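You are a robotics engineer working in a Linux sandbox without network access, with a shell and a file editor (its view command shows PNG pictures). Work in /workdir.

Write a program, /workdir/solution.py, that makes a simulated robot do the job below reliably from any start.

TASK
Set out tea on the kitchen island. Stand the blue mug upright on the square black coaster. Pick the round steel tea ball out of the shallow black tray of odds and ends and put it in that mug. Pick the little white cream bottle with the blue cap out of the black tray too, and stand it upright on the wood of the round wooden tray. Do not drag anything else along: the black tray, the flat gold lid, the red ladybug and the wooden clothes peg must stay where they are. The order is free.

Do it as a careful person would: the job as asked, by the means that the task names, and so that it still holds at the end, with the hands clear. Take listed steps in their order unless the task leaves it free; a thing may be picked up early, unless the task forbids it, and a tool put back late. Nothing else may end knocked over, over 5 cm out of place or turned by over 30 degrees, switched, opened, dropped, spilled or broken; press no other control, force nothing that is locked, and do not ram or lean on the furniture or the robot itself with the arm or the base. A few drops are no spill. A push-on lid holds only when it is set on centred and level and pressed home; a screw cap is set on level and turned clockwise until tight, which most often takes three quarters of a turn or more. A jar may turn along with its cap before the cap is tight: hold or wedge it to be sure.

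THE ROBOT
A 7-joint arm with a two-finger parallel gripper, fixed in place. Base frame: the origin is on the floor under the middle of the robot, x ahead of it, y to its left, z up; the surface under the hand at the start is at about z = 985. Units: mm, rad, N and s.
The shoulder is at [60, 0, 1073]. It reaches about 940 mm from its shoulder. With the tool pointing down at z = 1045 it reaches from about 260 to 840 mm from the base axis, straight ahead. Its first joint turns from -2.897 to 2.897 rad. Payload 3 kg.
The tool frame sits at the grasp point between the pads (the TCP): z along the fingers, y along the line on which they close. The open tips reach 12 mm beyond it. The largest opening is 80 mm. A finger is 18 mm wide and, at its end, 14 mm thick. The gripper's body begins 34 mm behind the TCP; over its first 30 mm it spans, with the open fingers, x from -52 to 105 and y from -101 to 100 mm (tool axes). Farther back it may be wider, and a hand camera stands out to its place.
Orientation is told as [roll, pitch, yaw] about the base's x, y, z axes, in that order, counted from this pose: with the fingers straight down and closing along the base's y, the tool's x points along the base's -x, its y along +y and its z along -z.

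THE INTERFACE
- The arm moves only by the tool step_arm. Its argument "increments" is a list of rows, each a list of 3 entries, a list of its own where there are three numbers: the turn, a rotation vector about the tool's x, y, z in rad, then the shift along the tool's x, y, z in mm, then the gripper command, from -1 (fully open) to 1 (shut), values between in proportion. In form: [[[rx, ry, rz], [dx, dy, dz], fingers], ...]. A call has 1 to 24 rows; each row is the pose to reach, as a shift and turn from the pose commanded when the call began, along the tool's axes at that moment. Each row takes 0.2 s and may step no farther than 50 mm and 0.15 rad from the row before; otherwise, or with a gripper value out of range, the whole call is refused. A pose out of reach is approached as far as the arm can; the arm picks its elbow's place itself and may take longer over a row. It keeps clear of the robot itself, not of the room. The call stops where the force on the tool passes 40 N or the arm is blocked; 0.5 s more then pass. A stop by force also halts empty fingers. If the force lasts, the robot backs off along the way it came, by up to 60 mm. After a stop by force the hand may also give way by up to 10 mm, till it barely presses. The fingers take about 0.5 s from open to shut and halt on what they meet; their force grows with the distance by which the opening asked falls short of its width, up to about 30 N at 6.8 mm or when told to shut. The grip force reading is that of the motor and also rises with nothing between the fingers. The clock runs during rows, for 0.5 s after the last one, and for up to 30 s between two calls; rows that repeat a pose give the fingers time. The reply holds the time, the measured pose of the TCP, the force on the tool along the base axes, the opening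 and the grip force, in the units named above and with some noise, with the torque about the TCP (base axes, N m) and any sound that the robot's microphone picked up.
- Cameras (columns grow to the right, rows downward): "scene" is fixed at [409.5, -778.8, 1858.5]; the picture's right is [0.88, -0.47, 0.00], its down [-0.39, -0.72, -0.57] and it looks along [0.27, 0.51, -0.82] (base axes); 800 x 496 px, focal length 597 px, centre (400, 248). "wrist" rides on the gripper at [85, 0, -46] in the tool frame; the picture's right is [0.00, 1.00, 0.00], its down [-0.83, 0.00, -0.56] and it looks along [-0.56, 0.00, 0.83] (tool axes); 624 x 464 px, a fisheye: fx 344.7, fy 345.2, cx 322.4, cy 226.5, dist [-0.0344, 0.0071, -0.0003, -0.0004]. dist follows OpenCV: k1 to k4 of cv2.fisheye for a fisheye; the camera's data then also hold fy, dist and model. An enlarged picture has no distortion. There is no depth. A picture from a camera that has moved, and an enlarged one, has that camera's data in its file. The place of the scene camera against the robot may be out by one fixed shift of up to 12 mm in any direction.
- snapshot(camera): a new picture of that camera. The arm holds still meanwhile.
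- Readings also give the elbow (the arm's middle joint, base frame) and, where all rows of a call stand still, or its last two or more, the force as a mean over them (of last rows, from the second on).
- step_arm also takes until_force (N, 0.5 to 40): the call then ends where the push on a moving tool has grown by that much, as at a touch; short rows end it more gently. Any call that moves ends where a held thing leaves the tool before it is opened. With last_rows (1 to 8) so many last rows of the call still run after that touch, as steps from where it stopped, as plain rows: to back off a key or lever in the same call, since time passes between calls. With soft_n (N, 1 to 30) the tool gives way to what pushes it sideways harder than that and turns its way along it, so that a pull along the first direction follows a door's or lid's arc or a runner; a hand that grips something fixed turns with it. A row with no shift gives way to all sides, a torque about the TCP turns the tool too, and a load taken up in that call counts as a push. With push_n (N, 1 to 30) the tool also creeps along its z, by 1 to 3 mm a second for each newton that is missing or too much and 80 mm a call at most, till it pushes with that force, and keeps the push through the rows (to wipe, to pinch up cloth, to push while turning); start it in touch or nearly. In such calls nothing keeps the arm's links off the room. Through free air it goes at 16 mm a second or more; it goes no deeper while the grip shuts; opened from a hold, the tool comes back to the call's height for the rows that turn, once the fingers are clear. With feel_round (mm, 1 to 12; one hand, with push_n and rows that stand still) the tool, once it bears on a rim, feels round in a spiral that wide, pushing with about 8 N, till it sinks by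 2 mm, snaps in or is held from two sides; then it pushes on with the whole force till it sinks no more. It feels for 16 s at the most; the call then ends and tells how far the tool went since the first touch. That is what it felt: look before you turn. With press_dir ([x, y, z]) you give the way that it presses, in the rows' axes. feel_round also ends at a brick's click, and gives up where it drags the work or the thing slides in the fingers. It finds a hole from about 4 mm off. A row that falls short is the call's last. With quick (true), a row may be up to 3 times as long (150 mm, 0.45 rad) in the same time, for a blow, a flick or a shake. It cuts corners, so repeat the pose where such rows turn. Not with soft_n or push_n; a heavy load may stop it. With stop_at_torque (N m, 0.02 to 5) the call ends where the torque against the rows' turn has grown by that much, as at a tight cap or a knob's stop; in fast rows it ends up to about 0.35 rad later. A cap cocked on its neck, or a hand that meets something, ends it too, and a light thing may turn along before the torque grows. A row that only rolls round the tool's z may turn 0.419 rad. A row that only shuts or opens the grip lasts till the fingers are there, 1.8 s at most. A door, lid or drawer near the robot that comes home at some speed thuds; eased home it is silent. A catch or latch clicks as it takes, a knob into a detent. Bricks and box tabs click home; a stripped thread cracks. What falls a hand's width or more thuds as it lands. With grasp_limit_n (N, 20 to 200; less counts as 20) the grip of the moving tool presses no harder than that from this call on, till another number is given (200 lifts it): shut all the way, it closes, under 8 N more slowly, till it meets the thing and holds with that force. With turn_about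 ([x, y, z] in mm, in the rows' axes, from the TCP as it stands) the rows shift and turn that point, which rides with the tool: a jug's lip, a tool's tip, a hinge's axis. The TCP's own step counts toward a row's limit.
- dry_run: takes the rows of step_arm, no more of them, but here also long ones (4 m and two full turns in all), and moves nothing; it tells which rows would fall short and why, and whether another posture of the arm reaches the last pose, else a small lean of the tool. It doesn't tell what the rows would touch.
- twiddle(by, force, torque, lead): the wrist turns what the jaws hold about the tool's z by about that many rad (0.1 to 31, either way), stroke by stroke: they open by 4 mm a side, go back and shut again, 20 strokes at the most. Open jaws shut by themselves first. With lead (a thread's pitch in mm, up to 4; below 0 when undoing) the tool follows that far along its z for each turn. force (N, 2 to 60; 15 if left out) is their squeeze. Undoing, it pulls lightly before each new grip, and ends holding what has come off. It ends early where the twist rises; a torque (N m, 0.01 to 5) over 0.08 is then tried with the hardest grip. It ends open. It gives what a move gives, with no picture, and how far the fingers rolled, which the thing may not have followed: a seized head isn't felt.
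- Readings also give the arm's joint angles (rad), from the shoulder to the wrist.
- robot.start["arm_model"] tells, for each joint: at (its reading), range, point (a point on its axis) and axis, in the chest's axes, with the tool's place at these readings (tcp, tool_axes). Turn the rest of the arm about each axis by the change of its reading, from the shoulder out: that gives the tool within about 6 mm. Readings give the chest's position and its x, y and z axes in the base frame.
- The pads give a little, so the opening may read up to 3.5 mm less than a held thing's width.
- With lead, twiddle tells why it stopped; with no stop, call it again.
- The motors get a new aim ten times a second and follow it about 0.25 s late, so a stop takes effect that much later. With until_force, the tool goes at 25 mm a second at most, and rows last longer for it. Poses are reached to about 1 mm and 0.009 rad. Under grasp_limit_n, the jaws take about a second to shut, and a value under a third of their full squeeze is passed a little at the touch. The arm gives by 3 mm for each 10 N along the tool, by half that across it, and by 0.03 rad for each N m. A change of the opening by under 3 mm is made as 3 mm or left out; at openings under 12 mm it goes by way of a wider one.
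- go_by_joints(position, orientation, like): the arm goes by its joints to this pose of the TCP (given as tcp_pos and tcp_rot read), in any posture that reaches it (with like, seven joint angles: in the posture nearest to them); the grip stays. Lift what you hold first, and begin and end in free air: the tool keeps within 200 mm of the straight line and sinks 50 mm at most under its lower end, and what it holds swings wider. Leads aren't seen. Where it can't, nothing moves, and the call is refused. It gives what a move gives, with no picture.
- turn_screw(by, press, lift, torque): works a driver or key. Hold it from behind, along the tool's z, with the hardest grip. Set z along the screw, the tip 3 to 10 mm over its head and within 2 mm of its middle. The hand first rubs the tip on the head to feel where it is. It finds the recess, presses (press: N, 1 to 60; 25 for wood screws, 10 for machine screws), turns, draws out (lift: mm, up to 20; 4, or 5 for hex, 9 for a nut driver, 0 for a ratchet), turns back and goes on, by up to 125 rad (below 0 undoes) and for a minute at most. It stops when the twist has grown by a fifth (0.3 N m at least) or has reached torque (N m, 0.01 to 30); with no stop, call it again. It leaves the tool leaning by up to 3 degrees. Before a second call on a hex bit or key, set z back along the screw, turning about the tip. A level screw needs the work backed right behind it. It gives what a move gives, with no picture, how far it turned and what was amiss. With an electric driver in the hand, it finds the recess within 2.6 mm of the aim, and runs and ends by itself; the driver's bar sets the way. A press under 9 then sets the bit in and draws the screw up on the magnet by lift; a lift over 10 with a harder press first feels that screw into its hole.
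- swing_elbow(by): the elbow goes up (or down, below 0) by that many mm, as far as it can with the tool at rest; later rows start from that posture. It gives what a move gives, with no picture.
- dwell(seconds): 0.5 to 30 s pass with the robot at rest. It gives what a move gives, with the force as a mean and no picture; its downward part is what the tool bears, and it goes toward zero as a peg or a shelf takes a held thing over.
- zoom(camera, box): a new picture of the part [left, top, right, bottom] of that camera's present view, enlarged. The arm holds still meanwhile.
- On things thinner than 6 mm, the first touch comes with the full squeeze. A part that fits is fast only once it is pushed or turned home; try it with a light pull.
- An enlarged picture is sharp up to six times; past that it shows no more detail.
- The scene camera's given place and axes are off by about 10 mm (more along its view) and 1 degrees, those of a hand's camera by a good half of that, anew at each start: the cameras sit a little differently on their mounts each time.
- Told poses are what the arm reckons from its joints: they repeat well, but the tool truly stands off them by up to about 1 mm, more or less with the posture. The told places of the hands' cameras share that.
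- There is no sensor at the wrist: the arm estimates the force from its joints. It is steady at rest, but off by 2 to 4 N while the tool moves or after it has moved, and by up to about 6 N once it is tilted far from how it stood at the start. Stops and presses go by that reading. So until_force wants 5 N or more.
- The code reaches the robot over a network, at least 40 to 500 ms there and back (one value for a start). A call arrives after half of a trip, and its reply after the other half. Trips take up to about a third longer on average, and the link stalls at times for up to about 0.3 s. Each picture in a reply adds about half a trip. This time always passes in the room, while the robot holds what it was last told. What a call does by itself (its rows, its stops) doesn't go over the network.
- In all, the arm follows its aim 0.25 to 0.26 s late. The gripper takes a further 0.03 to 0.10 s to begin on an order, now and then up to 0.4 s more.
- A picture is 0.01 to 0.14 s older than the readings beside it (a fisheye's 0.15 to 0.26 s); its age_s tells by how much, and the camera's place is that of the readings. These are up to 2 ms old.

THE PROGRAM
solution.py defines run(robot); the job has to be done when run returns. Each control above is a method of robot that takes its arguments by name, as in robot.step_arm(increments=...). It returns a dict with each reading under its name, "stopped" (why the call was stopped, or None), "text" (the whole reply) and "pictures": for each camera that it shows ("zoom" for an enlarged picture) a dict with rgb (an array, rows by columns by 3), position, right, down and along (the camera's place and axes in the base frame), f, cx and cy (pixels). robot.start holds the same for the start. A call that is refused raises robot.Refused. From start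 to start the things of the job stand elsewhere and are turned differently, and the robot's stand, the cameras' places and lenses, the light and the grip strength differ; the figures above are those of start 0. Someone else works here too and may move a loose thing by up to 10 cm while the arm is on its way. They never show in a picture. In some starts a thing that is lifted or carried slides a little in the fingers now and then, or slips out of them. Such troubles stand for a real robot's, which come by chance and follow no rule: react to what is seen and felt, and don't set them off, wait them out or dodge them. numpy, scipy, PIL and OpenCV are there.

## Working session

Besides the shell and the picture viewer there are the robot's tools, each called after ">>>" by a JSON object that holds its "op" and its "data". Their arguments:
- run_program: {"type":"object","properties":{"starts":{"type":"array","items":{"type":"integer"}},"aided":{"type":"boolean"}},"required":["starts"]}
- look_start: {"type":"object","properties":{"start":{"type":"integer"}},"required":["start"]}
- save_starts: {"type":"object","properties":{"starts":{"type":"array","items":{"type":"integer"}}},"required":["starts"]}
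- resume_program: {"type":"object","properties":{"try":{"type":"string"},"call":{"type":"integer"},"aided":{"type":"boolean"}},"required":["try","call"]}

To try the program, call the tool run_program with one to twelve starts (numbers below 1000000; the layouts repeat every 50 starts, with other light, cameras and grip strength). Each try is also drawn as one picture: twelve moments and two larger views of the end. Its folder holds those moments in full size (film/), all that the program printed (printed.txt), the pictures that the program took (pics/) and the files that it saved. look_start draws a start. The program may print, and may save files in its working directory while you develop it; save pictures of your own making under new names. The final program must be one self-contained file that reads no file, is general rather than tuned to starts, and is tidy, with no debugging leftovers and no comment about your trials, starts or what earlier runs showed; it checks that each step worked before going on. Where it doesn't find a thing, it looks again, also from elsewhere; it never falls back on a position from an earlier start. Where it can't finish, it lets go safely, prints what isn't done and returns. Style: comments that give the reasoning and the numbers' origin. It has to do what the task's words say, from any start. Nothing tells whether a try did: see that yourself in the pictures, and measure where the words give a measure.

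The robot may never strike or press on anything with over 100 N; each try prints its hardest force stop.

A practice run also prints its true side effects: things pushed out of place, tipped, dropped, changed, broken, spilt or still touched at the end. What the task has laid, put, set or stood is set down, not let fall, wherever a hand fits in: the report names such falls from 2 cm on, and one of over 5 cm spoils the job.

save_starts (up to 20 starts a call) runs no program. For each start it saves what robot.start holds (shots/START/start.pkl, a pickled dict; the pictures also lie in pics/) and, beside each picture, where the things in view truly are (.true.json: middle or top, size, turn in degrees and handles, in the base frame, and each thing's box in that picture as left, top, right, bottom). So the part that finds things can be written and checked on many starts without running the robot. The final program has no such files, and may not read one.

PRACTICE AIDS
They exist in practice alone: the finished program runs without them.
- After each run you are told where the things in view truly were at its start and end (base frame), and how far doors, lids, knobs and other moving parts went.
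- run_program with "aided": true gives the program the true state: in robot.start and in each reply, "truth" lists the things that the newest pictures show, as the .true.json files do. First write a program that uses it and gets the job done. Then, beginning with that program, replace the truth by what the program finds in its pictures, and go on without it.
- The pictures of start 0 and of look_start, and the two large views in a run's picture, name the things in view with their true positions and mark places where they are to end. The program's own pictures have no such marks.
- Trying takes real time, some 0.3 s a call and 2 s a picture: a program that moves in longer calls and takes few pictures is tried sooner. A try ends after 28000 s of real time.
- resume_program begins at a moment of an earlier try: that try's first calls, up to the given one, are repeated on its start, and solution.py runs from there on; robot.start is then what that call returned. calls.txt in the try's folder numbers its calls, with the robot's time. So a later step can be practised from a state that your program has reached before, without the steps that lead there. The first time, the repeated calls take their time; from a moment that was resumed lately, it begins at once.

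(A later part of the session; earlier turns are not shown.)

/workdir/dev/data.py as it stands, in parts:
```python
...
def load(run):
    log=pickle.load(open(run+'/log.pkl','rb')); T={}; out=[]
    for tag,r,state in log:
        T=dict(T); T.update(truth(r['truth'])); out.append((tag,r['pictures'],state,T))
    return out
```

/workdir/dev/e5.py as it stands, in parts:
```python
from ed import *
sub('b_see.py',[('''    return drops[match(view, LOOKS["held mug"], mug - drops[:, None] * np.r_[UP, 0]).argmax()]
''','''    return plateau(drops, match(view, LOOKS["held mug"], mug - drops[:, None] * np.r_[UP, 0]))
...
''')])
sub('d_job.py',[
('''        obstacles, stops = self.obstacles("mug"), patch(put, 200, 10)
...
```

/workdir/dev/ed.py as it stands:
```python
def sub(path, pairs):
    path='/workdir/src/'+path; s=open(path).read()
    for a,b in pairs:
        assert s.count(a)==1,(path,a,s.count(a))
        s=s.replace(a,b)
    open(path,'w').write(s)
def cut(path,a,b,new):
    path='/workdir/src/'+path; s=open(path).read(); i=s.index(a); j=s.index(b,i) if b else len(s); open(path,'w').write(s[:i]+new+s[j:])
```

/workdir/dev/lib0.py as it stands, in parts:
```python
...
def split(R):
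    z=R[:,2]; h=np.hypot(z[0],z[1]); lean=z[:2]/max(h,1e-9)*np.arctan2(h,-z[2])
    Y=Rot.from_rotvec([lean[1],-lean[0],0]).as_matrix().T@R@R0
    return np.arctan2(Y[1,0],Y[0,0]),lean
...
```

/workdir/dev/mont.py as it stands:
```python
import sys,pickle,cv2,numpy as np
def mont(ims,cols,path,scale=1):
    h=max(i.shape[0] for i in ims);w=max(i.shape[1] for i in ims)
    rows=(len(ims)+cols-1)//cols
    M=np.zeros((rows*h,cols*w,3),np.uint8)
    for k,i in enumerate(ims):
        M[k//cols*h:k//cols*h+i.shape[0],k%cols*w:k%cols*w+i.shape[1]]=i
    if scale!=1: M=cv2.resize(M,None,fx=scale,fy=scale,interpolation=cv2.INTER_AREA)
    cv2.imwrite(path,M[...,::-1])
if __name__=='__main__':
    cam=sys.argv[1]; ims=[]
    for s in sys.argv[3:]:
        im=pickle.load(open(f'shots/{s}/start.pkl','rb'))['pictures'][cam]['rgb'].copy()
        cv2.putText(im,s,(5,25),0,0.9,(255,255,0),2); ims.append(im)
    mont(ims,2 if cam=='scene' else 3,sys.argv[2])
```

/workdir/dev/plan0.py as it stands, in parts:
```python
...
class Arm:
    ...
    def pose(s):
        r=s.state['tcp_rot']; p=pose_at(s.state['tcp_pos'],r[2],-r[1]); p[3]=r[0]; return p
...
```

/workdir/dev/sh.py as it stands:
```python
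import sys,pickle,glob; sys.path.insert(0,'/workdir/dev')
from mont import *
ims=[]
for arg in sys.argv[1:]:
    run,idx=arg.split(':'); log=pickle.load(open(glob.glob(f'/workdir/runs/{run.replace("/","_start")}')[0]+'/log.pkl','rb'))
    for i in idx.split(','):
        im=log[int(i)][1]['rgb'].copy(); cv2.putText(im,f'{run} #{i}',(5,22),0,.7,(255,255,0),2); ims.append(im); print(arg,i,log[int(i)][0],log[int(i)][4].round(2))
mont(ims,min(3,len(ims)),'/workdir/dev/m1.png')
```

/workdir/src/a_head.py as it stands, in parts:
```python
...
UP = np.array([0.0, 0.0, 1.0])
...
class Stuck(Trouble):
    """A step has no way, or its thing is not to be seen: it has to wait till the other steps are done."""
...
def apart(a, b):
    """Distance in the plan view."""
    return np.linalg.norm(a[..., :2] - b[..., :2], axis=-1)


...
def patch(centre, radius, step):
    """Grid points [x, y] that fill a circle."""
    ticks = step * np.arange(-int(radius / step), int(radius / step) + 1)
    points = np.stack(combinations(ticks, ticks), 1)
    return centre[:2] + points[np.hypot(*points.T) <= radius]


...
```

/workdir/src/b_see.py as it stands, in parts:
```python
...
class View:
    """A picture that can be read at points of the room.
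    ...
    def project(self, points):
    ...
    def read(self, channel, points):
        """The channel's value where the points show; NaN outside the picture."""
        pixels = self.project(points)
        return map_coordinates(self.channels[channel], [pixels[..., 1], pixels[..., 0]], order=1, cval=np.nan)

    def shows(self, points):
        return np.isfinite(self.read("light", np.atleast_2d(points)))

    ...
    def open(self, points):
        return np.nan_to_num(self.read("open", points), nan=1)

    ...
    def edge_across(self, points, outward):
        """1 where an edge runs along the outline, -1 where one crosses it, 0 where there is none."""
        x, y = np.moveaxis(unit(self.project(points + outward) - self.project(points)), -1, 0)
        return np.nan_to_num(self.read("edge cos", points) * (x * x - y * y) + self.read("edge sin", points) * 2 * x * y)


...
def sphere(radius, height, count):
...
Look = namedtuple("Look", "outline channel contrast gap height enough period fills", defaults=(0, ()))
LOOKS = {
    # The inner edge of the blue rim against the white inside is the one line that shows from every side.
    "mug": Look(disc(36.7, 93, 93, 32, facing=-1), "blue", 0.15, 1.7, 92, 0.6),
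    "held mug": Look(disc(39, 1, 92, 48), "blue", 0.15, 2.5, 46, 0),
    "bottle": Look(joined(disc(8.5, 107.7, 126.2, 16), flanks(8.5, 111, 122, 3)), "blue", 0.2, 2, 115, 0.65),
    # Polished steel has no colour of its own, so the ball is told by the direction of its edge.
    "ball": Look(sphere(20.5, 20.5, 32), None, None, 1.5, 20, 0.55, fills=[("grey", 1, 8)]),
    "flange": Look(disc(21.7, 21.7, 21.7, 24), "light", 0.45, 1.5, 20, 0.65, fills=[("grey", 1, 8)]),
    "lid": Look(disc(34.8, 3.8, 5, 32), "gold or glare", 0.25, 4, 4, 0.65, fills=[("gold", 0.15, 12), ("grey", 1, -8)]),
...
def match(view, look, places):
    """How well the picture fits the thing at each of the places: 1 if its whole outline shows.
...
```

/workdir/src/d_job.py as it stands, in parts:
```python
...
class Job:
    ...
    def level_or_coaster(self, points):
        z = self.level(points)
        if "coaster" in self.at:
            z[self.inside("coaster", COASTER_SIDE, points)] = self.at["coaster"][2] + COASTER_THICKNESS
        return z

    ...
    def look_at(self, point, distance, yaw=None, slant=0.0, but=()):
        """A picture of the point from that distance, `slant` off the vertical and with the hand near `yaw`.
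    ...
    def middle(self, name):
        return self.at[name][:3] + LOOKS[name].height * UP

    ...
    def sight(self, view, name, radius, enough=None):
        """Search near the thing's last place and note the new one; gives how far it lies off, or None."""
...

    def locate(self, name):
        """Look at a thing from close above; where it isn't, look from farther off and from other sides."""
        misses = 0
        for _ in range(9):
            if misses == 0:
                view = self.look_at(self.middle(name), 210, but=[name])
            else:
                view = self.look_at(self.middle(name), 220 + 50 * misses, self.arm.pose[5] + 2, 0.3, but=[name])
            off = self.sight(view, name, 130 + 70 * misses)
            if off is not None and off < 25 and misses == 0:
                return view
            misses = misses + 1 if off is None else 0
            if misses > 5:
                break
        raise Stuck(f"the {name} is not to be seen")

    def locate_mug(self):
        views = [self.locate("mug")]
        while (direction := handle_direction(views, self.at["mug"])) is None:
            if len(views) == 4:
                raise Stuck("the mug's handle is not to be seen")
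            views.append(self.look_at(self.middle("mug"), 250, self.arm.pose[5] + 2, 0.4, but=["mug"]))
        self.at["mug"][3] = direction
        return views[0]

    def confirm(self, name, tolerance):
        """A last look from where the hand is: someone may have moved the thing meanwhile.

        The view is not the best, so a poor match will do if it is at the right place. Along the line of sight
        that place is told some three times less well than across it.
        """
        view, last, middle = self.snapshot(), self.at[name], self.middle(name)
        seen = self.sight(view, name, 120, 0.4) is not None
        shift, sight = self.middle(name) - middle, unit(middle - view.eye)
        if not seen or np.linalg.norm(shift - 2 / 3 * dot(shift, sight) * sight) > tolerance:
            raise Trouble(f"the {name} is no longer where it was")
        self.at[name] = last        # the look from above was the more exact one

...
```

>>> {"op": "run_program", "data": {"starts": [157,103,156,66,200,212], "aided": true}}

```text
start 157: the program ran to its end; ended at 430 s after 187 calls; force stops 0; side effects: none; picture: runs/028_start157/film.png
truly, at the start (base frame, mm): mug middle [583.0, -229.0, 1031.0], turned -158.0 degrees; slate coaster middle [596.0, 213.0, 1020.0], turned 16.0 degrees; tea ball middle [450.0, -83.0, 1009.0], turned 0.0 degrees; miniature bottle middle [533.0, -73.0, 1051.0], turned 0.0 degrees; wooden turntable tray middle [581.0, 318.0, 1002.0], turned -4.0 degrees; canning lid middle [388.0, -83.0, 990.0], turned 0.0 degrees; ladybug magnet middle [490.0, -55.0, 998.0], turned 0.0 degrees; clothes peg middle [505.0, -123.0, 994.0], turned 0.0 degrees; black drip tray middle [450.0, -83.0, 997.0], turned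 0.0 degrees
truly, at the end (base frame, mm): mug middle [583.0, -229.0, 1031.0], turned -158.0 degrees; slate coaster middle [596.0, 213.0, 1020.0], turned 16.0 degrees; tea ball middle [530.0, 122.0, 1006.0], turned 84.0 degrees; miniature bottle middle [481.0, 277.0, 1078.0], turned 0.0 degrees; wooden turntable tray middle [581.0, 318.0, 1002.0], turned -4.0 degrees; canning lid middle [388.0, -98.0, 990.0], turned -22.0 degrees; ladybug magnet middle [490.0, -55.0, 998.0], turned 0.0 degrees; clothes peg middle [505.0, -116.0, 994.0], turned -4.0 degrees; black drip tray middle [450.0, -83.0, 997.0], turned 0.0 degrees; dried flower bunch middle [651.0, 308.0, 1182.0], turned -4.0 degrees; orange vase middle [651.0, 308.0, 1107.0], turned -4.0 degrees; jar candle middle [554.0, 360.0, 1063.0], turned -4.0 degrees; woven place mat middle [590.0, 297.0, 986.0], turned -4.0 degrees

start 103: the program ran to its end; ended at 482 s after 179 calls; force stops 0; side effects: none; picture: runs/028_start103/film.png
truly, at the start (base frame, mm): mug middle [420.0, 663.0, 1031.0], turned -115.0 degrees; slate coaster middle [124.0, 719.0, 1020.0], turned 61.0 degrees; tea ball middle [230.0, 407.0, 1009.0], turned 45.0 degrees; miniature bottle middle [282.0, 472.0, 1051.0], turned 45.0 degrees; wooden turntable tray middle [40.0, 783.0, 1002.0], turned 41.0 degrees; canning lid middle [186.0, 363.0, 990.0], turned 45.0 degrees; ladybug magnet middle [238.0, 455.0, 998.0], turned 45.0 degrees; clothes peg middle [297.0, 417.0, 994.0], turned 45.0 degrees; black drip tray middle [230.0, 407.0, 997.0], turned 45.0 degrees
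truly, at the end (base frame, mm): mug middle [420.0, 663.0, 1031.0], turned -115.0 degrees; slate coaster middle [124.0, 720.0, 1020.0], turned 61.0 degrees; tea ball middle [134.0, 609.0, 1006.0], turned -68.0 degrees; miniature bottle middle [-12.0, 682.0, 1078.0], turned 45.0 degrees; wooden turntable tray middle [40.0, 783.0, 1002.0], turned 41.0 degrees; canning lid middle [185.0, 361.0, 990.0], turned 45.0 degrees; ladybug magnet middle [238.0, 453.0, 998.0], turned 45.0 degrees; clothes peg middle [301.0, 412.0, 994.0], turned 48.0 degrees; black drip tray middle [229.0, 405.0, 997.0], turned 45.0 degrees; dried flower bunch middle [96.0, 825.0, 1182.0], turned 41.0 degrees; orange vase middle [96.0, 825.0, 1107.0], turned 41.0 degrees; jar candle middle [-9.0, 793.0, 1063.0], turned 41.0 degrees; woven place mat middle [60.0, 774.0, 986.0], turned 41.0 degrees; right island drawer middle [117.0, 506.0, 812.0], slid to 0.0 (shut 0.0, open 360.0)
truly, parts that move: right island drawer slides from 0 (shut) to 360 (open) mm: 0 at the start, 0 to 0 on the way, 0 at the end

start 156: the program ran to its end; ended at 411 s after 183 calls; force stops 0; side effects: none; picture: runs/028_start156/film.png
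truly, at the start (base frame, mm): mug middle [564.0, 371.0, 1031.0], turned 31.0 degrees; slate coaster middle [142.0, 604.0, 1020.0], turned 61.0 degrees; tea ball middle [248.0, 291.0, 1009.0], turned 45.0 degrees; miniature bottle middle [300.0, 356.0, 1051.0], turned 45.0 degrees; wooden turntable tray middle [58.0, 667.0, 1002.0], turned 41.0 degrees; canning lid middle [204.0, 247.0, 990.0], turned 45.0 degrees; ladybug magnet middle [257.0, 339.0, 998.0], turned 45.0 degrees; clothes peg middle [315.0, 301.0, 994.0], turned 45.0 degrees; black drip tray middle [248.0, 291.0, 997.0], turned 45.0 degrees
truly, at the end (base frame, mm): mug middle [564.0, 371.0, 1031.0], turned 31.0 degrees; slate coaster middle [142.0, 604.0, 1020.0], turned 61.0 degrees; tea ball middle [121.0, 537.0, 1033.0], turned 119.0 degrees; miniature bottle middle [9.0, 567.0, 1078.0], turned 49.0 degrees; wooden turntable tray middle [58.0, 667.0, 1002.0], turned 41.0 degrees; canning lid middle [204.0, 247.0, 990.0], turned 45.0 degrees; ladybug magnet middle [257.0, 339.0, 998.0], turned 45.0 degrees; clothes peg middle [320.0, 316.0, 994.0], turned 39.0 degrees; black drip tray middle [248.0, 291.0, 997.0], turned 45.0 degrees; dried flower bunch middle [114.0, 709.0, 1182.0], turned 41.0 degrees; orange vase middle [114.0, 709.0, 1107.0], turned 41.0 degrees; jar candle middle [9.0, 677.0, 1063.0], turned 41.0 degrees; woven place mat middle [78.0, 658.0, 986.0], turned 41.0 degrees

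start 66: the program ran to its end; ended at 496 s after 190 calls; force stops 0; side effects: none; picture: runs/028_start66/film.png
truly, at the start (base frame, mm): mug middle [144.0, 347.0, 1031.0], turned 108.0 degrees; slate coaster middle [610.0, 220.0, 1020.0], turned -119.0 degrees; tea ball middle [504.0, 533.0, 1009.0], turned -135.0 degrees; miniature bottle middle [452.0, 467.0, 1051.0], turned -135.0 degrees; wooden turntable tray middle [695.0, 156.0, 1002.0], turned -139.0 degrees; canning lid middle [548.0, 576.0, 990.0], turned -135.0 degrees; ladybug magnet middle [496.0, 484.0, 998.0], turned -135.0 degrees; clothes peg middle [437.0, 522.0, 994.0], turned -135.0 degrees; black drip tray middle [504.0, 533.0, 997.0], turned -135.0 degrees; dried flower bunch middle [638.0, 114.0, 1182.0], turned -139.0 degrees; orange vase middle [638.0, 114.0, 1107.0], turned -139.0 degrees; jar candle middle [743.0, 146.0, 1063.0], turned -139.0 degrees; woven place mat middle [674.0, 165.0, 986.0], turned -139.0 degrees
truly, at the end (base frame, mm): mug middle [144.0, 347.0, 1031.0], turned 108.0 degrees; slate coaster middle [610.0, 220.0, 1020.0], turned -119.0 degrees; tea ball middle [611.0, 451.0, 1002.0], turned -93.0 degrees; miniature bottle middle [737.0, 268.0, 1078.0], turned 175.0 degrees; wooden turntable tray middle [695.0, 156.0, 1002.0], turned -139.0 degrees; canning lid middle [551.0, 578.0, 990.0], turned -136.0 degrees; ladybug magnet middle [497.0, 478.0, 998.0], turned -133.0 degrees; clothes peg middle [431.0, 524.0, 994.0], turned -132.0 degrees; black drip tray middle [505.0, 534.0, 997.0], turned -135.0 degrees; dried flower bunch middle [638.0, 114.0, 1182.0], turned -139.0 degrees; orange vase middle [638.0, 114.0, 1107.0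], turned -139.0 degrees; jar candle middle [743.0, 146.0, 1063.0], turned -139.0 degrees; woven place mat middle [674.0, 165.0, 986.0], turned -139.0 degrees

start 200: the program ran to its end; ended at 420 s after 177 calls; force stops 0; side effects: none; picture: runs/028_start200/film.png
truly, at the start (base frame, mm): mug middle [651.0, -605.0, 1031.0], turned -11.0 degrees; slate coaster middle [770.0, -309.0, 1020.0], turned -29.0 degrees; tea ball middle [457.0, -415.0, 1009.0], turned -45.0 degrees; miniature bottle middle [523.0, -467.0, 1051.0], turned -45.0 degrees; wooden turntable tray middle [834.0, -225.0, 1002.0], turned -49.0 degrees; canning lid middle [414.0, -371.0, 990.0], turned -45.0 degrees; ladybug magnet middle [506.0, -424.0, 998.0], turned -45.0 degrees; clothes peg middle [468.0, -482.0, 994.0], turned -45.0 degrees; black drip tray middle [457.0, -415.0, 997.0], turned -45.0 degrees
truly, at the end (base frame, mm): mug middle [651.0, -605.0, 1031.0], turned -11.0 degrees; slate coaster middle [770.0, -309.0, 1020.0], turned -29.0 degrees; tea ball middle [655.0, -272.0, 1005.0], turned 168.0 degrees; miniature bottle middle [736.0, -175.0, 1078.0], turned -45.0 degrees; wooden turntable tray middle [834.0, -225.0, 1002.0], turned -49.0 degrees; canning lid middle [411.0, -369.0, 990.0], turned -42.0 degrees; ladybug magnet middle [506.0, -424.0, 998.0], turned -45.0 degrees; clothes peg middle [468.0, -482.0, 994.0], turned -45.0 degrees; black drip tray middle [458.0, -415.0, 997.0], turned -45.0 degrees; dried flower bunch middle [876.0, -281.0, 1182.0], turned -49.0 degrees; orange vase middle [876.0, -281.0, 1107.0], turned -49.0 degrees; jar candle middle [844.0, -176.0, 1063.0], turned -49.0 degrees; woven place mat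 middle [825.0, -245.0, 986.0], turned -49.0 degrees

start 212: the program ran to its end; ended at 487 s after 186 calls; force stops 0; side effects: none; picture: runs/028_start212/film.png
truly, at the start (base frame, mm): mug middle [837.0, -302.0, 1031.0], turned 17.0 degrees; slate coaster middle [596.0, 138.0, 1020.0], turned 16.0 degrees; tea ball middle [450.0, -158.0, 1009.0], turned 0.0 degrees; miniature bottle middle [533.0, -148.0, 1051.0], turned 0.0 degrees; wooden turntable tray middle [581.0, 243.0, 1002.0], turned -4.0 degrees; canning lid middle [388.0, -158.0, 990.0], turned 0.0 degrees; ladybug magnet middle [490.0, -130.0, 998.0], turned 0.0 degrees; clothes peg middle [505.0, -198.0, 994.0], turned 0.0 degrees; black drip tray middle [450.0, -158.0, 997.0], turned 0.0 degrees; dried flower bunch middle [651.0, 233.0, 1182.0], turned -4.0 degrees; jar candle middle [554.0, 285.0, 1063.0], turned -4.0 degrees; orange vase middle [651.0, 233.0, 1107.0], turned -4.0 degrees; woven place mat middle [590.0, 222.0, 986.0], turned -4.0 degrees
truly, at the end (base frame, mm): mug middle [837.0, -302.0, 1031.0], turned 17.0 degrees; slate coaster middle [596.0, 138.0, 1020.0], turned 16.0 degrees; tea ball middle [541.0, -4.0, 1005.0], turned -12.0 degrees; miniature bottle middle [481.0, 202.0, 1078.0], turned 0.0 degrees; wooden turntable tray middle [581.0, 243.0, 1002.0], turned -4.0 degrees; canning lid middle [387.0, -157.0, 990.0], turned 0.0 degrees; ladybug magnet middle [491.0, -124.0, 998.0], turned 0.0 degrees; clothes peg middle [505.0, -198.0, 994.0], turned 0.0 degrees; black drip tray middle [450.0, -158.0, 997.0], turned 0.0 degrees; dried flower bunch middle [651.0, 233.0, 1182.0], turned -4.0 degrees; orange vase middle [651.0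, 233.0, 1107.0], turned -4.0 degrees; jar candle middle [554.0, 285.0, 1063.0], turned -4.0 degrees; woven place mat middle [590.0, 222.0, 986.0], turned -4.0 degrees
```

```bash
cd /workdir; for d in runs/028_*; do echo $d; grep -h -E '^XB (pick|trou|gone)|Trace|Error|^Trou|^Surv' $d/out.txt | cut -c1-110 | sed 's/XB //' | tr '\n' ';'; echo; done; cat > dev/t_ball2.py <<'E'
import sys,glob; A=sys.argv[1:]; sys.argv=['x']
exec(open('/workdir/dev/sim.py').read().split("class FakeArm")[0])
D=[]
for d in sorted(glob.glob('/workdir/runs/*/log.pkl')):
    try: log=pickle.load(open(d,'rb'))
    except Exception as e: continue
    for i,e in enumerate(log):
        if len(e)<6: continue
        tag,pic,T,mount,cast,at=e
        if 'ball' not in T or 'tray' not in at or 'dist' not in pic or not mount.any(): continue
        b=T['ball']
        if len(b)<5 or b[2]>1020 or ('mug' in T and apart(b,T['mug'])<40): continue
        if not('ball' in tag or tag.startswith('look_at<experiment')) or 'mug' in tag or 'lifted' in tag: continue
        if 'experiment' in tag and (apart(at['ball'],b)>2 or log[i+1 if i+1<len(log) else i][0].startswith('experiment')): continue
        v=View(pic,cast,mount); c=b[:3]+20*UP
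        if not v.shows(c)[0] or np.linalg.norm(v.eye-c)>440: continue
        if b[4]<20 and d.split('/')[-2][:3] not in('024','027','028'): continue
        D.append((d.split('/')[-2],i,tag,pic,b,mount,cast,at))
pickle.dump(D,open('/workdir/dev/balls2.pkl','wb')); print(len(D))
from mont import *
ims=[]
for run,i,tag,pic,b,mount,cast,at in D:
    if run.startswith('028') and i%3==0 and len(ims)<48:
        u=View(pic,cast,mount).project(b[:3]+20*UP).astype(int); im=np.pad(pic['rgb'],((80,80),(80,80),(0,0)))[u[1]:u[1]+160,u[0]:u[0]+160].copy(); ims.append(im)
mont(ims,12,'/workdir/dev/m1.png')
E
cd dev; OMP_NUM_THREADS=1 python t_ball2.py
```

```text
runs/028_start103
picked 0 [ 0. -0. 40.] 0 40.2;picked 1 [ 0. -0. 80.] 0 37.8;picked 2 [20. -0. 30.] 0 34.3;picked 3 [ 0. -0. 80.] 0 42.5;picked 4 [  0. -18. 110.] 0 34.3;picked 5 [ 0. -0. 20.] 0 34.7;
runs/028_start156
Trouble: the arm was stopped: stopped in row 5: the held thing left the tool; the commanded pose is now the me;picked 0 [ 0. -0. 40.] 0 40.3;picked 1 [  0.  -0. 130.] 0 38.8;trouble the arm was stopped: stopped in row 5: the held thing left the tool; the commanded pose is now the ;picked 3 [ 0. -0. 30.] 0 34.7;picked 4 [ 0. -0.  0.] 0 43.4;picked 5 [ 0. -0.  0.] 0 36.3;
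runs/028_start157
picked 0 [ 0. -0.  0.] 0 40.8;picked 1 [ 0. -0. 60.] 0 42.5;picked 2 [ 0. -0. 80.] 0 36.0;picked 3 [  0.  -0. -10.] 0 43.5;picked 4 [  0. -34.  60.] 0 43.5;picked 5 [  0.  -0. -90.] 0 38.4;
runs/028_start200
picked 0 [  0.  -0. -50.] 0 40.4;picked 1 [ 0. -0. -0.] 0 42.4;picked 2 [ 20.  -0. -70.] 0 34.5;picked 3 [  0.  -0. -70.] 0 43.2;picked 4 [  0.  -0. -70.] 0 34.8;picked 5 [  0.  -0. -70.] 0 34.8;
runs/028_start212
picked 0 [ 0. -0.  0.] 0 40.6;picked 1 [  0.  -0. -30.] 0 42.9;picked 2 [ 0. -0. 30.] 0 42.5;picked 3 [  0.  -0. -70.] 0 35.9;picked 4 [ 0. -0. 60.] 0 34.7;picked 5 [ 0. -0.  0.] 0 36.3;
runs/028_start66
picked 0 [ 0. -0. 40.] 0 40.4;picked 1 [ 0. -0. 80.] 0 43.2;picked 2 [  0.  -0. 110.] 0 34.7;picked 3 [ 0. -0. 20.] 0 35.9;picked 4 [ 0. -0.  0.] 0 35.8;picked 5 [  0.  -0. 200.] 0 35.1;
187
```

View /workdir/dev/m1.png

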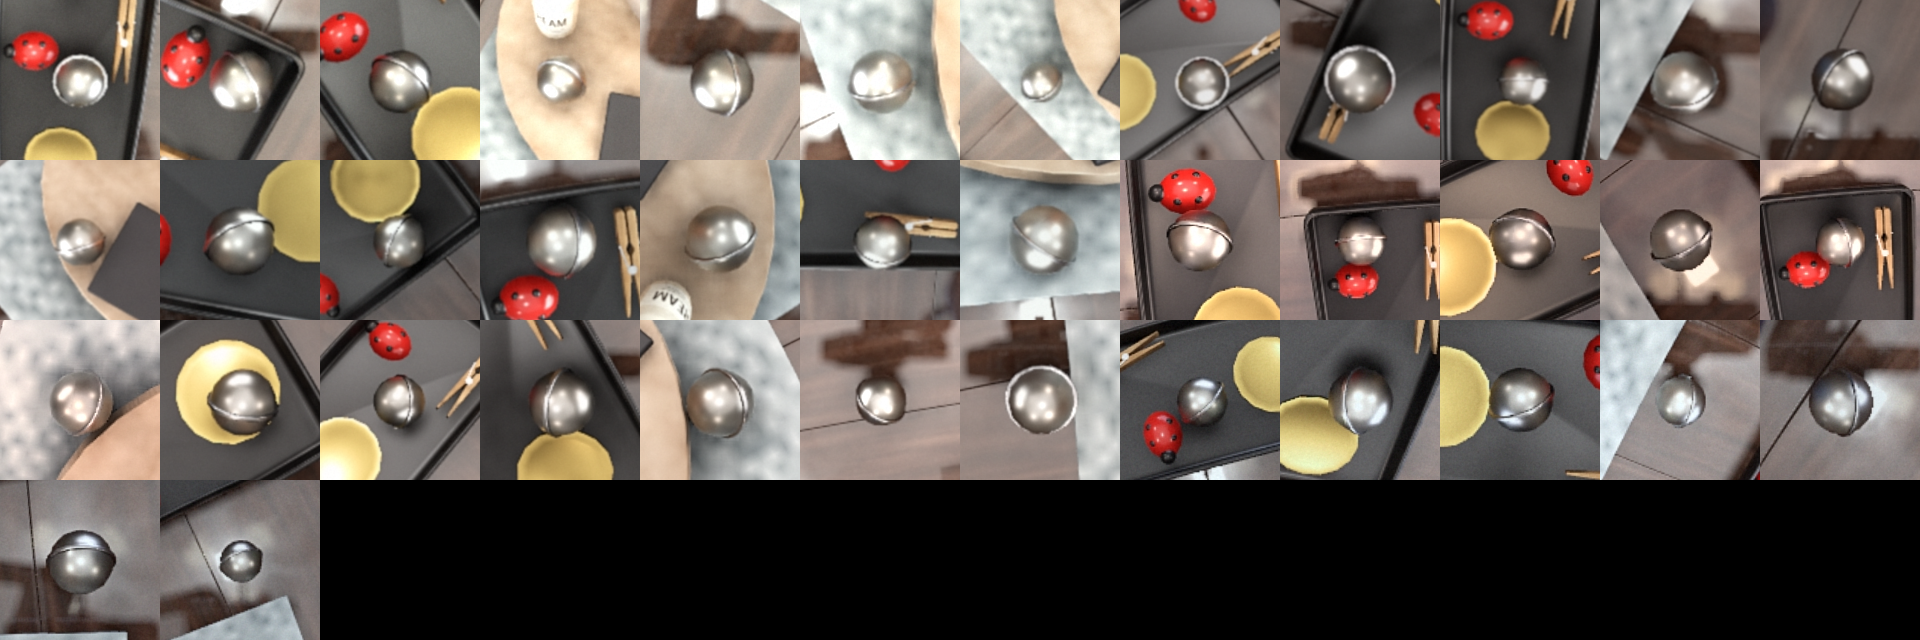

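```bash
cd /workdir/dev; cat > t_ball3.py <<'E'
import sys,glob; A=sys.argv[1:]; sys.argv=['x']
exec(open('/workdir/dev/sim.py').read().split("class FakeArm")[0])
D=pickle.load(open('/workdir/dev/balls2.pkl','rb'))
RS=(15,17,18,19,20,21,22,25,28)
def one(d):
    run,i,tag,pic,b,mount,cast,at=d
    v=View(pic,cast,mount); j=Job.__new__(Job); j.at=at
    pts=patch(b,200,1.8); pts=np.c_[pts,j.level_or_coaster(pts)]; pts=pts[v.shows(pts+20*UP)]; P=np.c_[pts,np.zeros(len(pts))]
    F={}
    for r in RS:
        o=sphere(r,18.5,32); F[r]=np.concatenate([v.edge_across(*o(B,v.eye)).mean(-1) for B in np.array_split(P,20)]).astype('f2')
    for r in (5,9,13):
        p,_=sphere(r,18.5,11)(P,v.eye)
        F['g%d'%r]=np.nan_to_num(v.read('grey',p),nan=1).mean(-1).astype('f2'); s=np.nan_to_num(v.read('slope',p),nan=0)
        for c in (.2,.3,.45): F['s%d_%g'%(r,c)]=np.minimum(s/c,1).mean(-1).astype('f2')
    F['d']=apart(P,b).astype('f2'); keep=(np.max([F[r] for r in (17,19,21)],0)>.15)|(F['d']<6)
    return {k:x[keep].astype('f4') for k,x in F.items()}
from multiprocessing import Pool
with Pool() as p: R=p.map(one,D,1)
pickle.dump(R,open('ballF.pkl','wb'))
E
time OMP_NUM_THREADS=1 python t_ball3.py; cat > t_ball4.py <<'E'
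import pickle,numpy as np
R=pickle.load(open('ballF.pkl','rb')); D=pickle.load(open('balls2.pkl','rb'))
def ev(name,f,show=False):
    T=[];Fa=[];E=[]
    for F in R:
        s=f(F); n=F['d']<6; T.append(s[n].max()); Fa.append(s[F['d']>15].max()); m=F['d']<15; w=np.exp(20*(s[m]-s[m].max())); E.append(F['d'][m][s[m].argmax()])
    T,Fa,E=map(np.array,(T,Fa,E))
    print('%-28s true min %.2f p3 %.2f p10 %.2f med %.2f | false max %.2f p97 %.2f med %.2f | lost %d | err p50 %.1f p95 %.1f max %.1f'%(name,T.min(),*np.percentile(T,[3,10,50]),Fa.max(),*np.percentile(Fa,[97,50]),(Fa>T).sum(),*np.percentile(E,[50,95,100])))
    if show:
        for k in np.argsort(T-Fa)[:8]: print('    ',D[k][:3],'%.2f %.2f'%(T[k],Fa[k]))
if __name__=='__main__':
    for r in (18,19,20,21): ev('r%d g'%r,lambda F:F[r]*F['g13'])
    for r in (18,19,20):
        for s in ('s9_0.3','s9_0.45','s13_0.3','s5_0.45'): ev('r%d g %s'%(r,s),lambda F:F[r]*F['g13']*F[s])
    for k in (.3,.6,1): ev('r19 -%g r28 g s9'%k,lambda F:(F[19]-k*np.maximum(F[28],0))*F['g13']*F['s9_0.3'])
    ev('max(18,21)',lambda F:np.maximum(F[18],F[21])*F['g13']*F['s9_0.3'])
E
python t_ball4.py
```

```text
r18 g                        true min 0.26 p3 0.51 p10 0.59 med 0.70 | false max 0.80 p97 0.65 med 0.48 | lost 8 | err p50 2.5 p95 5.6 max 7.4
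r19 g                        true min 0.29 p3 0.53 p10 0.59 med 0.70 | false max 0.79 p97 0.63 med 0.47 | lost 7 | err p50 1.8 p95 4.0 max 7.6
r20 g                        true min 0.32 p3 0.50 p10 0.55 med 0.70 | false max 0.76 p97 0.61 med 0.46 | lost 9 | err p50 1.8 p95 4.0 max 7.6
r21 g                        true min 0.30 p3 0.43 p10 0.47 med 0.64 | false max 0.72 p97 0.59 med 0.46 | lost 25 | err p50 1.8 p95 5.4 max 7.6
r18 g s9_0.3                 true min 0.20 p3 0.44 p10 0.49 med 0.65 | false max 0.59 p97 0.49 med 0.26 | lost 4 | err p50 1.8 p95 5.6 max 9.2
r18 g s9_0.45                true min 0.20 p3 0.33 p10 0.38 med 0.59 | false max 0.51 p97 0.43 med 0.23 | lost 4 | err p50 1.8 p95 5.7 max 8.0
r18 g s13_0.3                true min 0.18 p3 0.36 p10 0.50 med 0.65 | false max 0.80 p97 0.49 med 0.31 | lost 8 | err p50 2.5 p95 5.7 max 9.2
r18 g s5_0.45                true min 0.13 p3 0.29 p10 0.33 med 0.45 | false max 0.52 p97 0.50 med 0.24 | lost 16 | err p50 3.6 p95 7.4 max 14.4
r19 g s9_0.3                 true min 0.21 p3 0.47 p10 0.53 med 0.65 | false max 0.56 p97 0.48 med 0.26 | lost 3 | err p50 1.8 p95 4.8 max 7.6
r19 g s9_0.45                true min 0.21 p3 0.35 p10 0.40 med 0.59 | false max 0.47 p97 0.42 med 0.23 | lost 3 | err p50 1.8 p95 5.1 max 9.0
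r19 g s13_0.3                true min 0.19 p3 0.40 p10 0.51 med 0.63 | false max 0.77 p97 0.47 med 0.29 | lost 7 | err p50 1.8 p95 5.1 max 11.4
r19 g s5_0.45                true min 0.14 p3 0.30 p10 0.33 med 0.44 | false max 0.53 p97 0.47 med 0.24 | lost 14 | err p50 2.5 p95 7.6 max 14.8
r20 g s9_0.3                 true min 0.22 p3 0.44 p10 0.50 med 0.63 | false max 0.54 p97 0.46 med 0.26 | lost 2 | err p50 1.8 p95 4.0 max 7.6
r20 g s9_0.45                true min 0.19 p3 0.34 p10 0.39 med 0.56 | false max 0.44 p97 0.39 med 0.23 | lost 3 | err p50 1.8 p95 4.0 max 10.5
r20 g s13_0.3                true min 0.19 p3 0.42 p10 0.49 med 0.61 | false max 0.74 p97 0.45 med 0.27 | lost 6 | err p50 1.8 p95 4.0 max 11.4
r20 g s5_0.45                true min 0.16 p3 0.29 p10 0.31 med 0.42 | false max 0.47 p97 0.43 med 0.24 | lost 15 | err p50 2.5 p95 7.4 max 14.4
r19 -0.3 r28 g s9            true min 0.21 p3 0.45 p10 0.51 med 0.61 | false max 0.51 p97 0.45 med 0.25 | lost 3 | err p50 1.8 p95 5.1 max 7.6
r19 -0.6 r28 g s9            true min 0.21 p3 0.41 p10 0.48 med 0.58 | false max 0.49 p97 0.42 med 0.24 | lost 4 | err p50 1.8 p95 5.1 max 9.7
r19 -1 r28 g s9              true min 0.21 p3 0.34 p10 0.43 med 0.57 | false max 0.47 p97 0.41 med 0.23 | lost 6 | err p50 1.8 p95 5.3 max 11.5
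max(18,21)                   true min 0.20 p3 0.45 p10 0.50 med 0.66 | false max 0.59 p97 0.49 med 0.28 | lost 4 | err p50 1.8 p95 5.3 max 7.6
real	6m26.699s
user	12m34.857s
sys	0m7.488s
```

```bash
cd /workdir/dev; python - <<'E'
from t_ball4 import *
ev('r19.5',lambda F:(F[19]+F[20])/2*F['g13']*F['s9_0.3'],True)
ev('r19.5 g9',lambda F:(F[19]+F[20])/2*F['g9']*F['s9_0.3'],True)
ev('r19.5 g9 .2',lambda F:(F[19]+F[20])/2*F['g9']*F['s9_0.2'])
ev('r19.5 g9 -.3',lambda F:((F[19]+F[20])/2-.3*np.maximum(F[25],0))*F['g9']*F['s9_0.3'])
ev('r19.5 g9 sq',lambda F:((F[19]+F[20])/2)*F['g9']*F['s9_0.3']*F['s5_0.2'])
E
```

```text
r19.5                        true min 0.21 p3 0.45 p10 0.52 med 0.63 | false max 0.55 p97 0.46 med 0.26 | lost 3 | err p50 1.8 p95 4.0 max 7.6
     ('028_start156', 61, 'look_at<experiment<run') 0.39 0.46
     ('027_start156', 56, 'look_at<locate<ball_is_in') 0.21 0.22
     ('024_start114', 21, 'confirm<put_ball_in<achieve') 0.42 0.42
     ('027_start156', 29, 'look_at<locate<ball_is_in') 0.56 0.55
     ('028_start157', 58, 'look_at<experiment<run') 0.48 0.45
     ('028_start200', 58, 'look_at<experiment<run') 0.54 0.49
     ('028_start200', 60, 'look_at<experiment<run') 0.56 0.45
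     ('028_start200', 61, 'look_at<experiment<run') 0.55 0.43
r19.5 g9                     true min 0.22 p3 0.45 p10 0.52 med 0.63 | false max 0.55 p97 0.46 med 0.26 | lost 2 | err p50 1.8 p95 4.0 max 7.6
     ('028_start156', 61, 'look_at<experiment<run') 0.39 0.46
     ('024_start114', 21, 'confirm<put_ball_in<achieve') 0.42 0.42
     ('027_start156', 56, 'look_at<locate<ball_is_in') 0.22 0.21
     ('027_start156', 29, 'look_at<locate<ball_is_in') 0.56 0.55
     ('028_start157', 58, 'look_at<experiment<run') 0.48 0.45
     ('028_start200', 58, 'look_at<experiment<run') 0.54 0.49
     ('028_start200', 60, 'look_at<experiment<run') 0.56 0.45
     ('028_start200', 61, 'look_at<experiment<run') 0.55 0.43
r19.5 g9 .2                  true min 0.25 p3 0.52 p10 0.56 med 0.66 | false max 0.66 p97 0.48 med 0.30 | lost 5 | err p50 1.8 p95 4.0 max 6.5
r19.5 g9 -.3                 true min 0.22 p3 0.43 p10 0.49 med 0.59 | false max 0.45 p97 0.41 med 0.24 | lost 2 | err p50 1.8 p95 4.0 max 7.6
r19.5 g9 sq                  true min 0.14 p3 0.34 p10 0.38 med 0.59 | false max 0.49 p97 0.43 med 0.22 | lost 3 | err p50 1.8 p95 4.0 max 12.1
```

```bash
cd /workdir/dev; python - <<'E'
from ed import *
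sub('b_see.py',[('''    # Polished steel has no colour of its own, so the ball is told by the direction of its edge.
    "ball": Look(sphere(20.5, 20.5, 32), None, None, 1.5, 20, 0.55, fills=[("grey", 1, 8)]),
''','''    # Polished steel has no colour of its own, so the ball is told by the direction of its edge, and from a lamp's
    # glint by the detail that it mirrors. Its measures lie between those of the flange level and on edge.
    "ball": Look(sphere(19.5, 19, 32), None, None, 1.5, 19, 0.42, fills=[("grey", 1, 10), ("slope", 0.3, 10)]),
''')])
cut('d_job.py','    def locate(self, name):','    def locate_mug(self):','''    def locate(self, name):
        """Look at a thing from close above; where it isn't, look from ever farther off and from other sides."""
        last = self.at[name]
        for misses in range(7):
            if misses:
                view = self.look_at(self.middle(name), 220 + 40 * misses, self.arm.pose[5] + 2, 0.3, but=[name])
                if self.sight(view, name, 130 + 70 * misses) is None:
                    continue
            for _ in range(2):      # only a sight from straight above is exact
                view = self.look_at(self.middle(name), 210, but=[name])
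                off = self.sight(view, name, 130)
                if off is None:
                    break
                if off < 25:
                    return view
            self.at[name] = last
        raise Stuck(f"the {name} is not to be seen")

''')
sub('d_job.py',[('seen = self.sight(view, name, 120, 0.4) is not None','seen = self.sight(view, name, 4 * tolerance, 0.65 * LOOKS[name].enough) is not None')])
E
cat > t_scores.py <<'E'
"""lowest scores per (step, thing) in the logs of the given runs"""
import sys,glob,re,collections,numpy as np
S=collections.defaultdict(list)
for d in sorted(sum([glob.glob('/workdir/runs/%s_*/out.txt'%a) for a in sys.argv[1:]],[])):
    tag='start'
    for l in open(d):
        if l.startswith('#'): n=l.split()[0]; tag='<'.join(l.split()[1].split('<')[:2]).replace('look_at<','')
        m=re.match(r'    find (\w+) (-?[\d.]+) (err)? ?\[(.*)\]',l)
        if m and tag!='start': e=np.hypot(*np.array(m[4].split(),float)[:2]) if m[3] else -1; S[tag,m[1]].append((float(m[2]),e,d.split('/')[-2].replace('_start','/')+n))
for k,v in sorted(S.items()):
    v.sort(); ok=[x for x in v if x[1]<12]
    print('%-36s n %3d med %.2f maxerr %.1f | '%(' '.join(k),len(v),np.median([x[0] for x in v]),max([x[1] for x in ok] or [0])),' '.join('%.2f(%.0f)%s'%x for x in v[:4]))
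E
python t_scores.py 019 023 024 027
```

```text
ball_is_in ball                      n   9 med 0.46 maxerr 10.2 |  0.03(28)019/50#30 0.16(10)019/50#29 0.35(35)019/63#28 0.44(1)019/54#28
confirm<put_ball_in ball             n  43 med 0.74 maxerr 4.2 |  0.49(4)027/156#22 0.55(1)019/60#21 0.55(3)027/156#59 0.57(1)024/114#21
confirm<set_bottle bottle            n  49 med 1.00 maxerr 11.4 |  0.69(2)027/110#11 0.70(2)024/110#9 0.81(1)024/100#9 0.83(5)027/116#35
confirm<set_mug mug                  n  64 med 0.95 maxerr 11.6 |  0.42(11)019/58#56 0.42(11)019/58#110 0.42(11)019/58#72 0.42(12)019/58#126
find_roughly<survey lid              n   8 med 0.98 maxerr 11.9 |  0.89(12)027/157#2 0.93(8)027/103#13 0.93(8)027/103#7 0.98(0)027/103#7
find_roughly<survey mug              n  22 med 0.70 maxerr 8.3 |  0.64(6)027/103#17 0.65(6)027/103#11 0.68(6)027/103#15 0.68(8)027/103#5
find_roughly<survey vase             n  20 med 0.56 maxerr 11.2 |  0.24(4)027/116#7 0.34(64)027/116#3 0.45(1048)027/116#1 0.45(1048)027/116#3
locate ball                          n 105 med 0.70 maxerr 10.0 |  0.32(371)019/63#37 0.38(10)019/54#32 0.38(124)027/156#30 0.41(157)027/156#46
locate bottle                        n 130 med 1.00 maxerr 2.3 |  0.36(151)023/15#8 1.00(0)019/51#9 1.00(0)027/116#54 1.00(0)019/50#9
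locate coaster                       n  38 med 1.00 maxerr 2.1 |  0.97(0)027/154#19 0.98(1)023/54#19 0.98(1)019/54#19 0.98(2)024/101#19
locate mug                           n 359 med 1.00 maxerr 11.5 |  0.15(52)019/60#50 0.19(76)019/60#42 0.20(83)019/60#49 0.22(51)019/60#56
mug_is_set coaster                   n 108 med 0.74 maxerr 9.6 |  0.34(1)019/52#30 0.37(36)019/69#30 0.39(1)019/62#25 0.39(1)019/58#25
put_ball_in<achieve mug              n  38 med 0.88 maxerr 5.9 |  0.74(1)027/114#17 0.75(1)019/61#17 0.77(2)019/52#18 0.77(2)023/16#21
survey<run lid                       n   2 med 0.96 maxerr 8.1 |  0.92(8)024/103#12 1.00(0)024/103#12
survey<run mug                       n   2 med 0.72 maxerr 8.3 |  0.69(8)024/103#12 0.76(4)024/103#12
survey<run vase                      n   2 med 0.72 maxerr 1.2 |  0.52(79)024/103#12 0.92(1)024/103#12
survey_black_tray bottle             n  39 med 1.00 maxerr 11.6 |  0.80(155)023/15#0 1.00(1)024/103#0 1.00(1)019/61#0 1.00(1)024/112#0
survey_black_tray flange             n  39 med 0.94 maxerr -1.0 |  0.56(-1)019/54#0 0.57(-1)023/54#0 0.58(-1)023/16#0 0.71(-1)019/56#0
survey_black_tray ladybug            n  39 med 0.89 maxerr 4.7 |  0.75(3)019/56#3 0.79(1)027/156#3 0.80(2)024/110#3 0.80(4)024/116#3
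survey_black_tray lid                n  42 med 0.97 maxerr 11.9 |  0.67(8)023/15#0 0.73(2)024/105#0 0.78(9)023/16#0 0.84(3)027/162#0
survey_black_tray mug                n  25 med 0.31 maxerr 10.3 |  0.00(10)024/101#0 0.00(18)024/110#0 0.03(88)019/61#0 0.11(90)024/103#0
survey_black_tray tray               n  81 med 0.86 maxerr 10.8 |  0.31(6)027/157#3 0.32(6)027/157#6 0.33(6)027/157#0 0.64(7)027/119#0
survey_wooden_tray candle            n 116 med 0.93 maxerr 10.4 |  0.49(186)023/16#4 0.50(92)024/109#4 0.53(163)023/16#6 0.54(161)023/16#5
survey_wooden_tray coaster           n 116 med 0.99 maxerr 3.2 |  0.44(2)027/116#12 0.45(3)023/16#4 0.46(3)024/116#4 0.66(1)019/61#5
survey_wooden_tray vase              n 125 med 0.97 maxerr 4.5 |  0.08(1374)024/103#7 0.08(1378)024/103#4 0.09(1375)024/103#8 0.09(1376)024/103#9
survey_wooden_tray wood              n 118 med 0.76 maxerr 4.7 |  0.38(124)024/105#4 0.40(2)019/60#4 0.41(2)023/60#4 0.44(2)024/109#4
```

```bash
cd /workdir; sed -n '7,22p' runs/023_start15/out.txt | cut -c1-120; grep -A2 -E '^#(8|9|10) ' runs/023_start15/out.txt | cut -c1-120; tail -1 runs/023_start15/out.txt; python dev/sh.py 023/15:0 027/103:0 024/103:20
```

```text
#0 look_at<survey_black_tray<survey [ 325.  300. 1251.] [  0.  30. -30.] t 14.6
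    find lid 0.67 err [-4.2 -7.1  0. ] 
    find tray 0.88 err [ 0.3 -1.3  0. ] 
    find bottle 0.80 err [ -96.5 -121.     0. ] 
    find flange 0.76 [315. 390. 989.] 
    find mug 0.69 err [-3.1 -2.4  0. ] 
#1 look_at<survey_black_tray<survey [ 319.  397. 1226.] [-0.  0. 60.] t 21.8
#2 look_at<survey_black_tray<survey [ 280.  412. 1223.] [ -0.  10. 150.] t 27.2
#3 look_at<survey_black_tray<survey [ 311.  385. 1227.] [  0.   0. 230.] t 32.5
    find tray 0.89 err [ 0.9 -1.3  0. ] 
    find ladybug 0.89 err [-0.1 -1.1  0. ] 
#4 look_at<survey_wooden_tray<survey [ 292.  601. 1396.] [  0. -30. 120.] t 40.3
    find vase 0.95 err [ 1.8 -1.6  0. ] 
    find wood 0.57 err [ 0.5 -0.4 -3. ] 
    find candle 0.77 err [-0.2  1.4  0. ] 
    find coaster 0.81 err [ 1.9 -1.6  0. ] 
#8 look_at<locate<bottle_is_set [ 225.  300. 1230.] [  0.  30. 220.] t 66.4
    find bottle 0.36 err [ -96.8 -116.     0. ] NO
#9 look_at<locate<bottle_is_set [ 263.  342. 1301.] [  0.  10. -30.] t 78.0
    find bottle 1.00 err [1.3 0.7 0. ] 
#10 look_at<locate<bottle_is_set [ 419.  428. 1231.] [ -0.  30. -30.] t 81.7
    find bottle 1.00 err [1.  0.2 0. ] 
#11 confirm<set_bottle<achieve [ 368.  458. 1148.] [  0.   0. -30.] t 87.5
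cpu 35 mount [-3.170e-01 -4.259e+00 -2.639e+00  1.300e-02 -3.000e-03 -1.000e-02]
023/15:0 0 look_at<survey_black_tray<survey [ 0.06  0.   -0.04]
027/103:0 0 find_roughly<survey<run [ 0.09  0.   -0.08]
024/103:20 20 look_at<locate<locate_mug [ 0.08  0.   -0.07]
```

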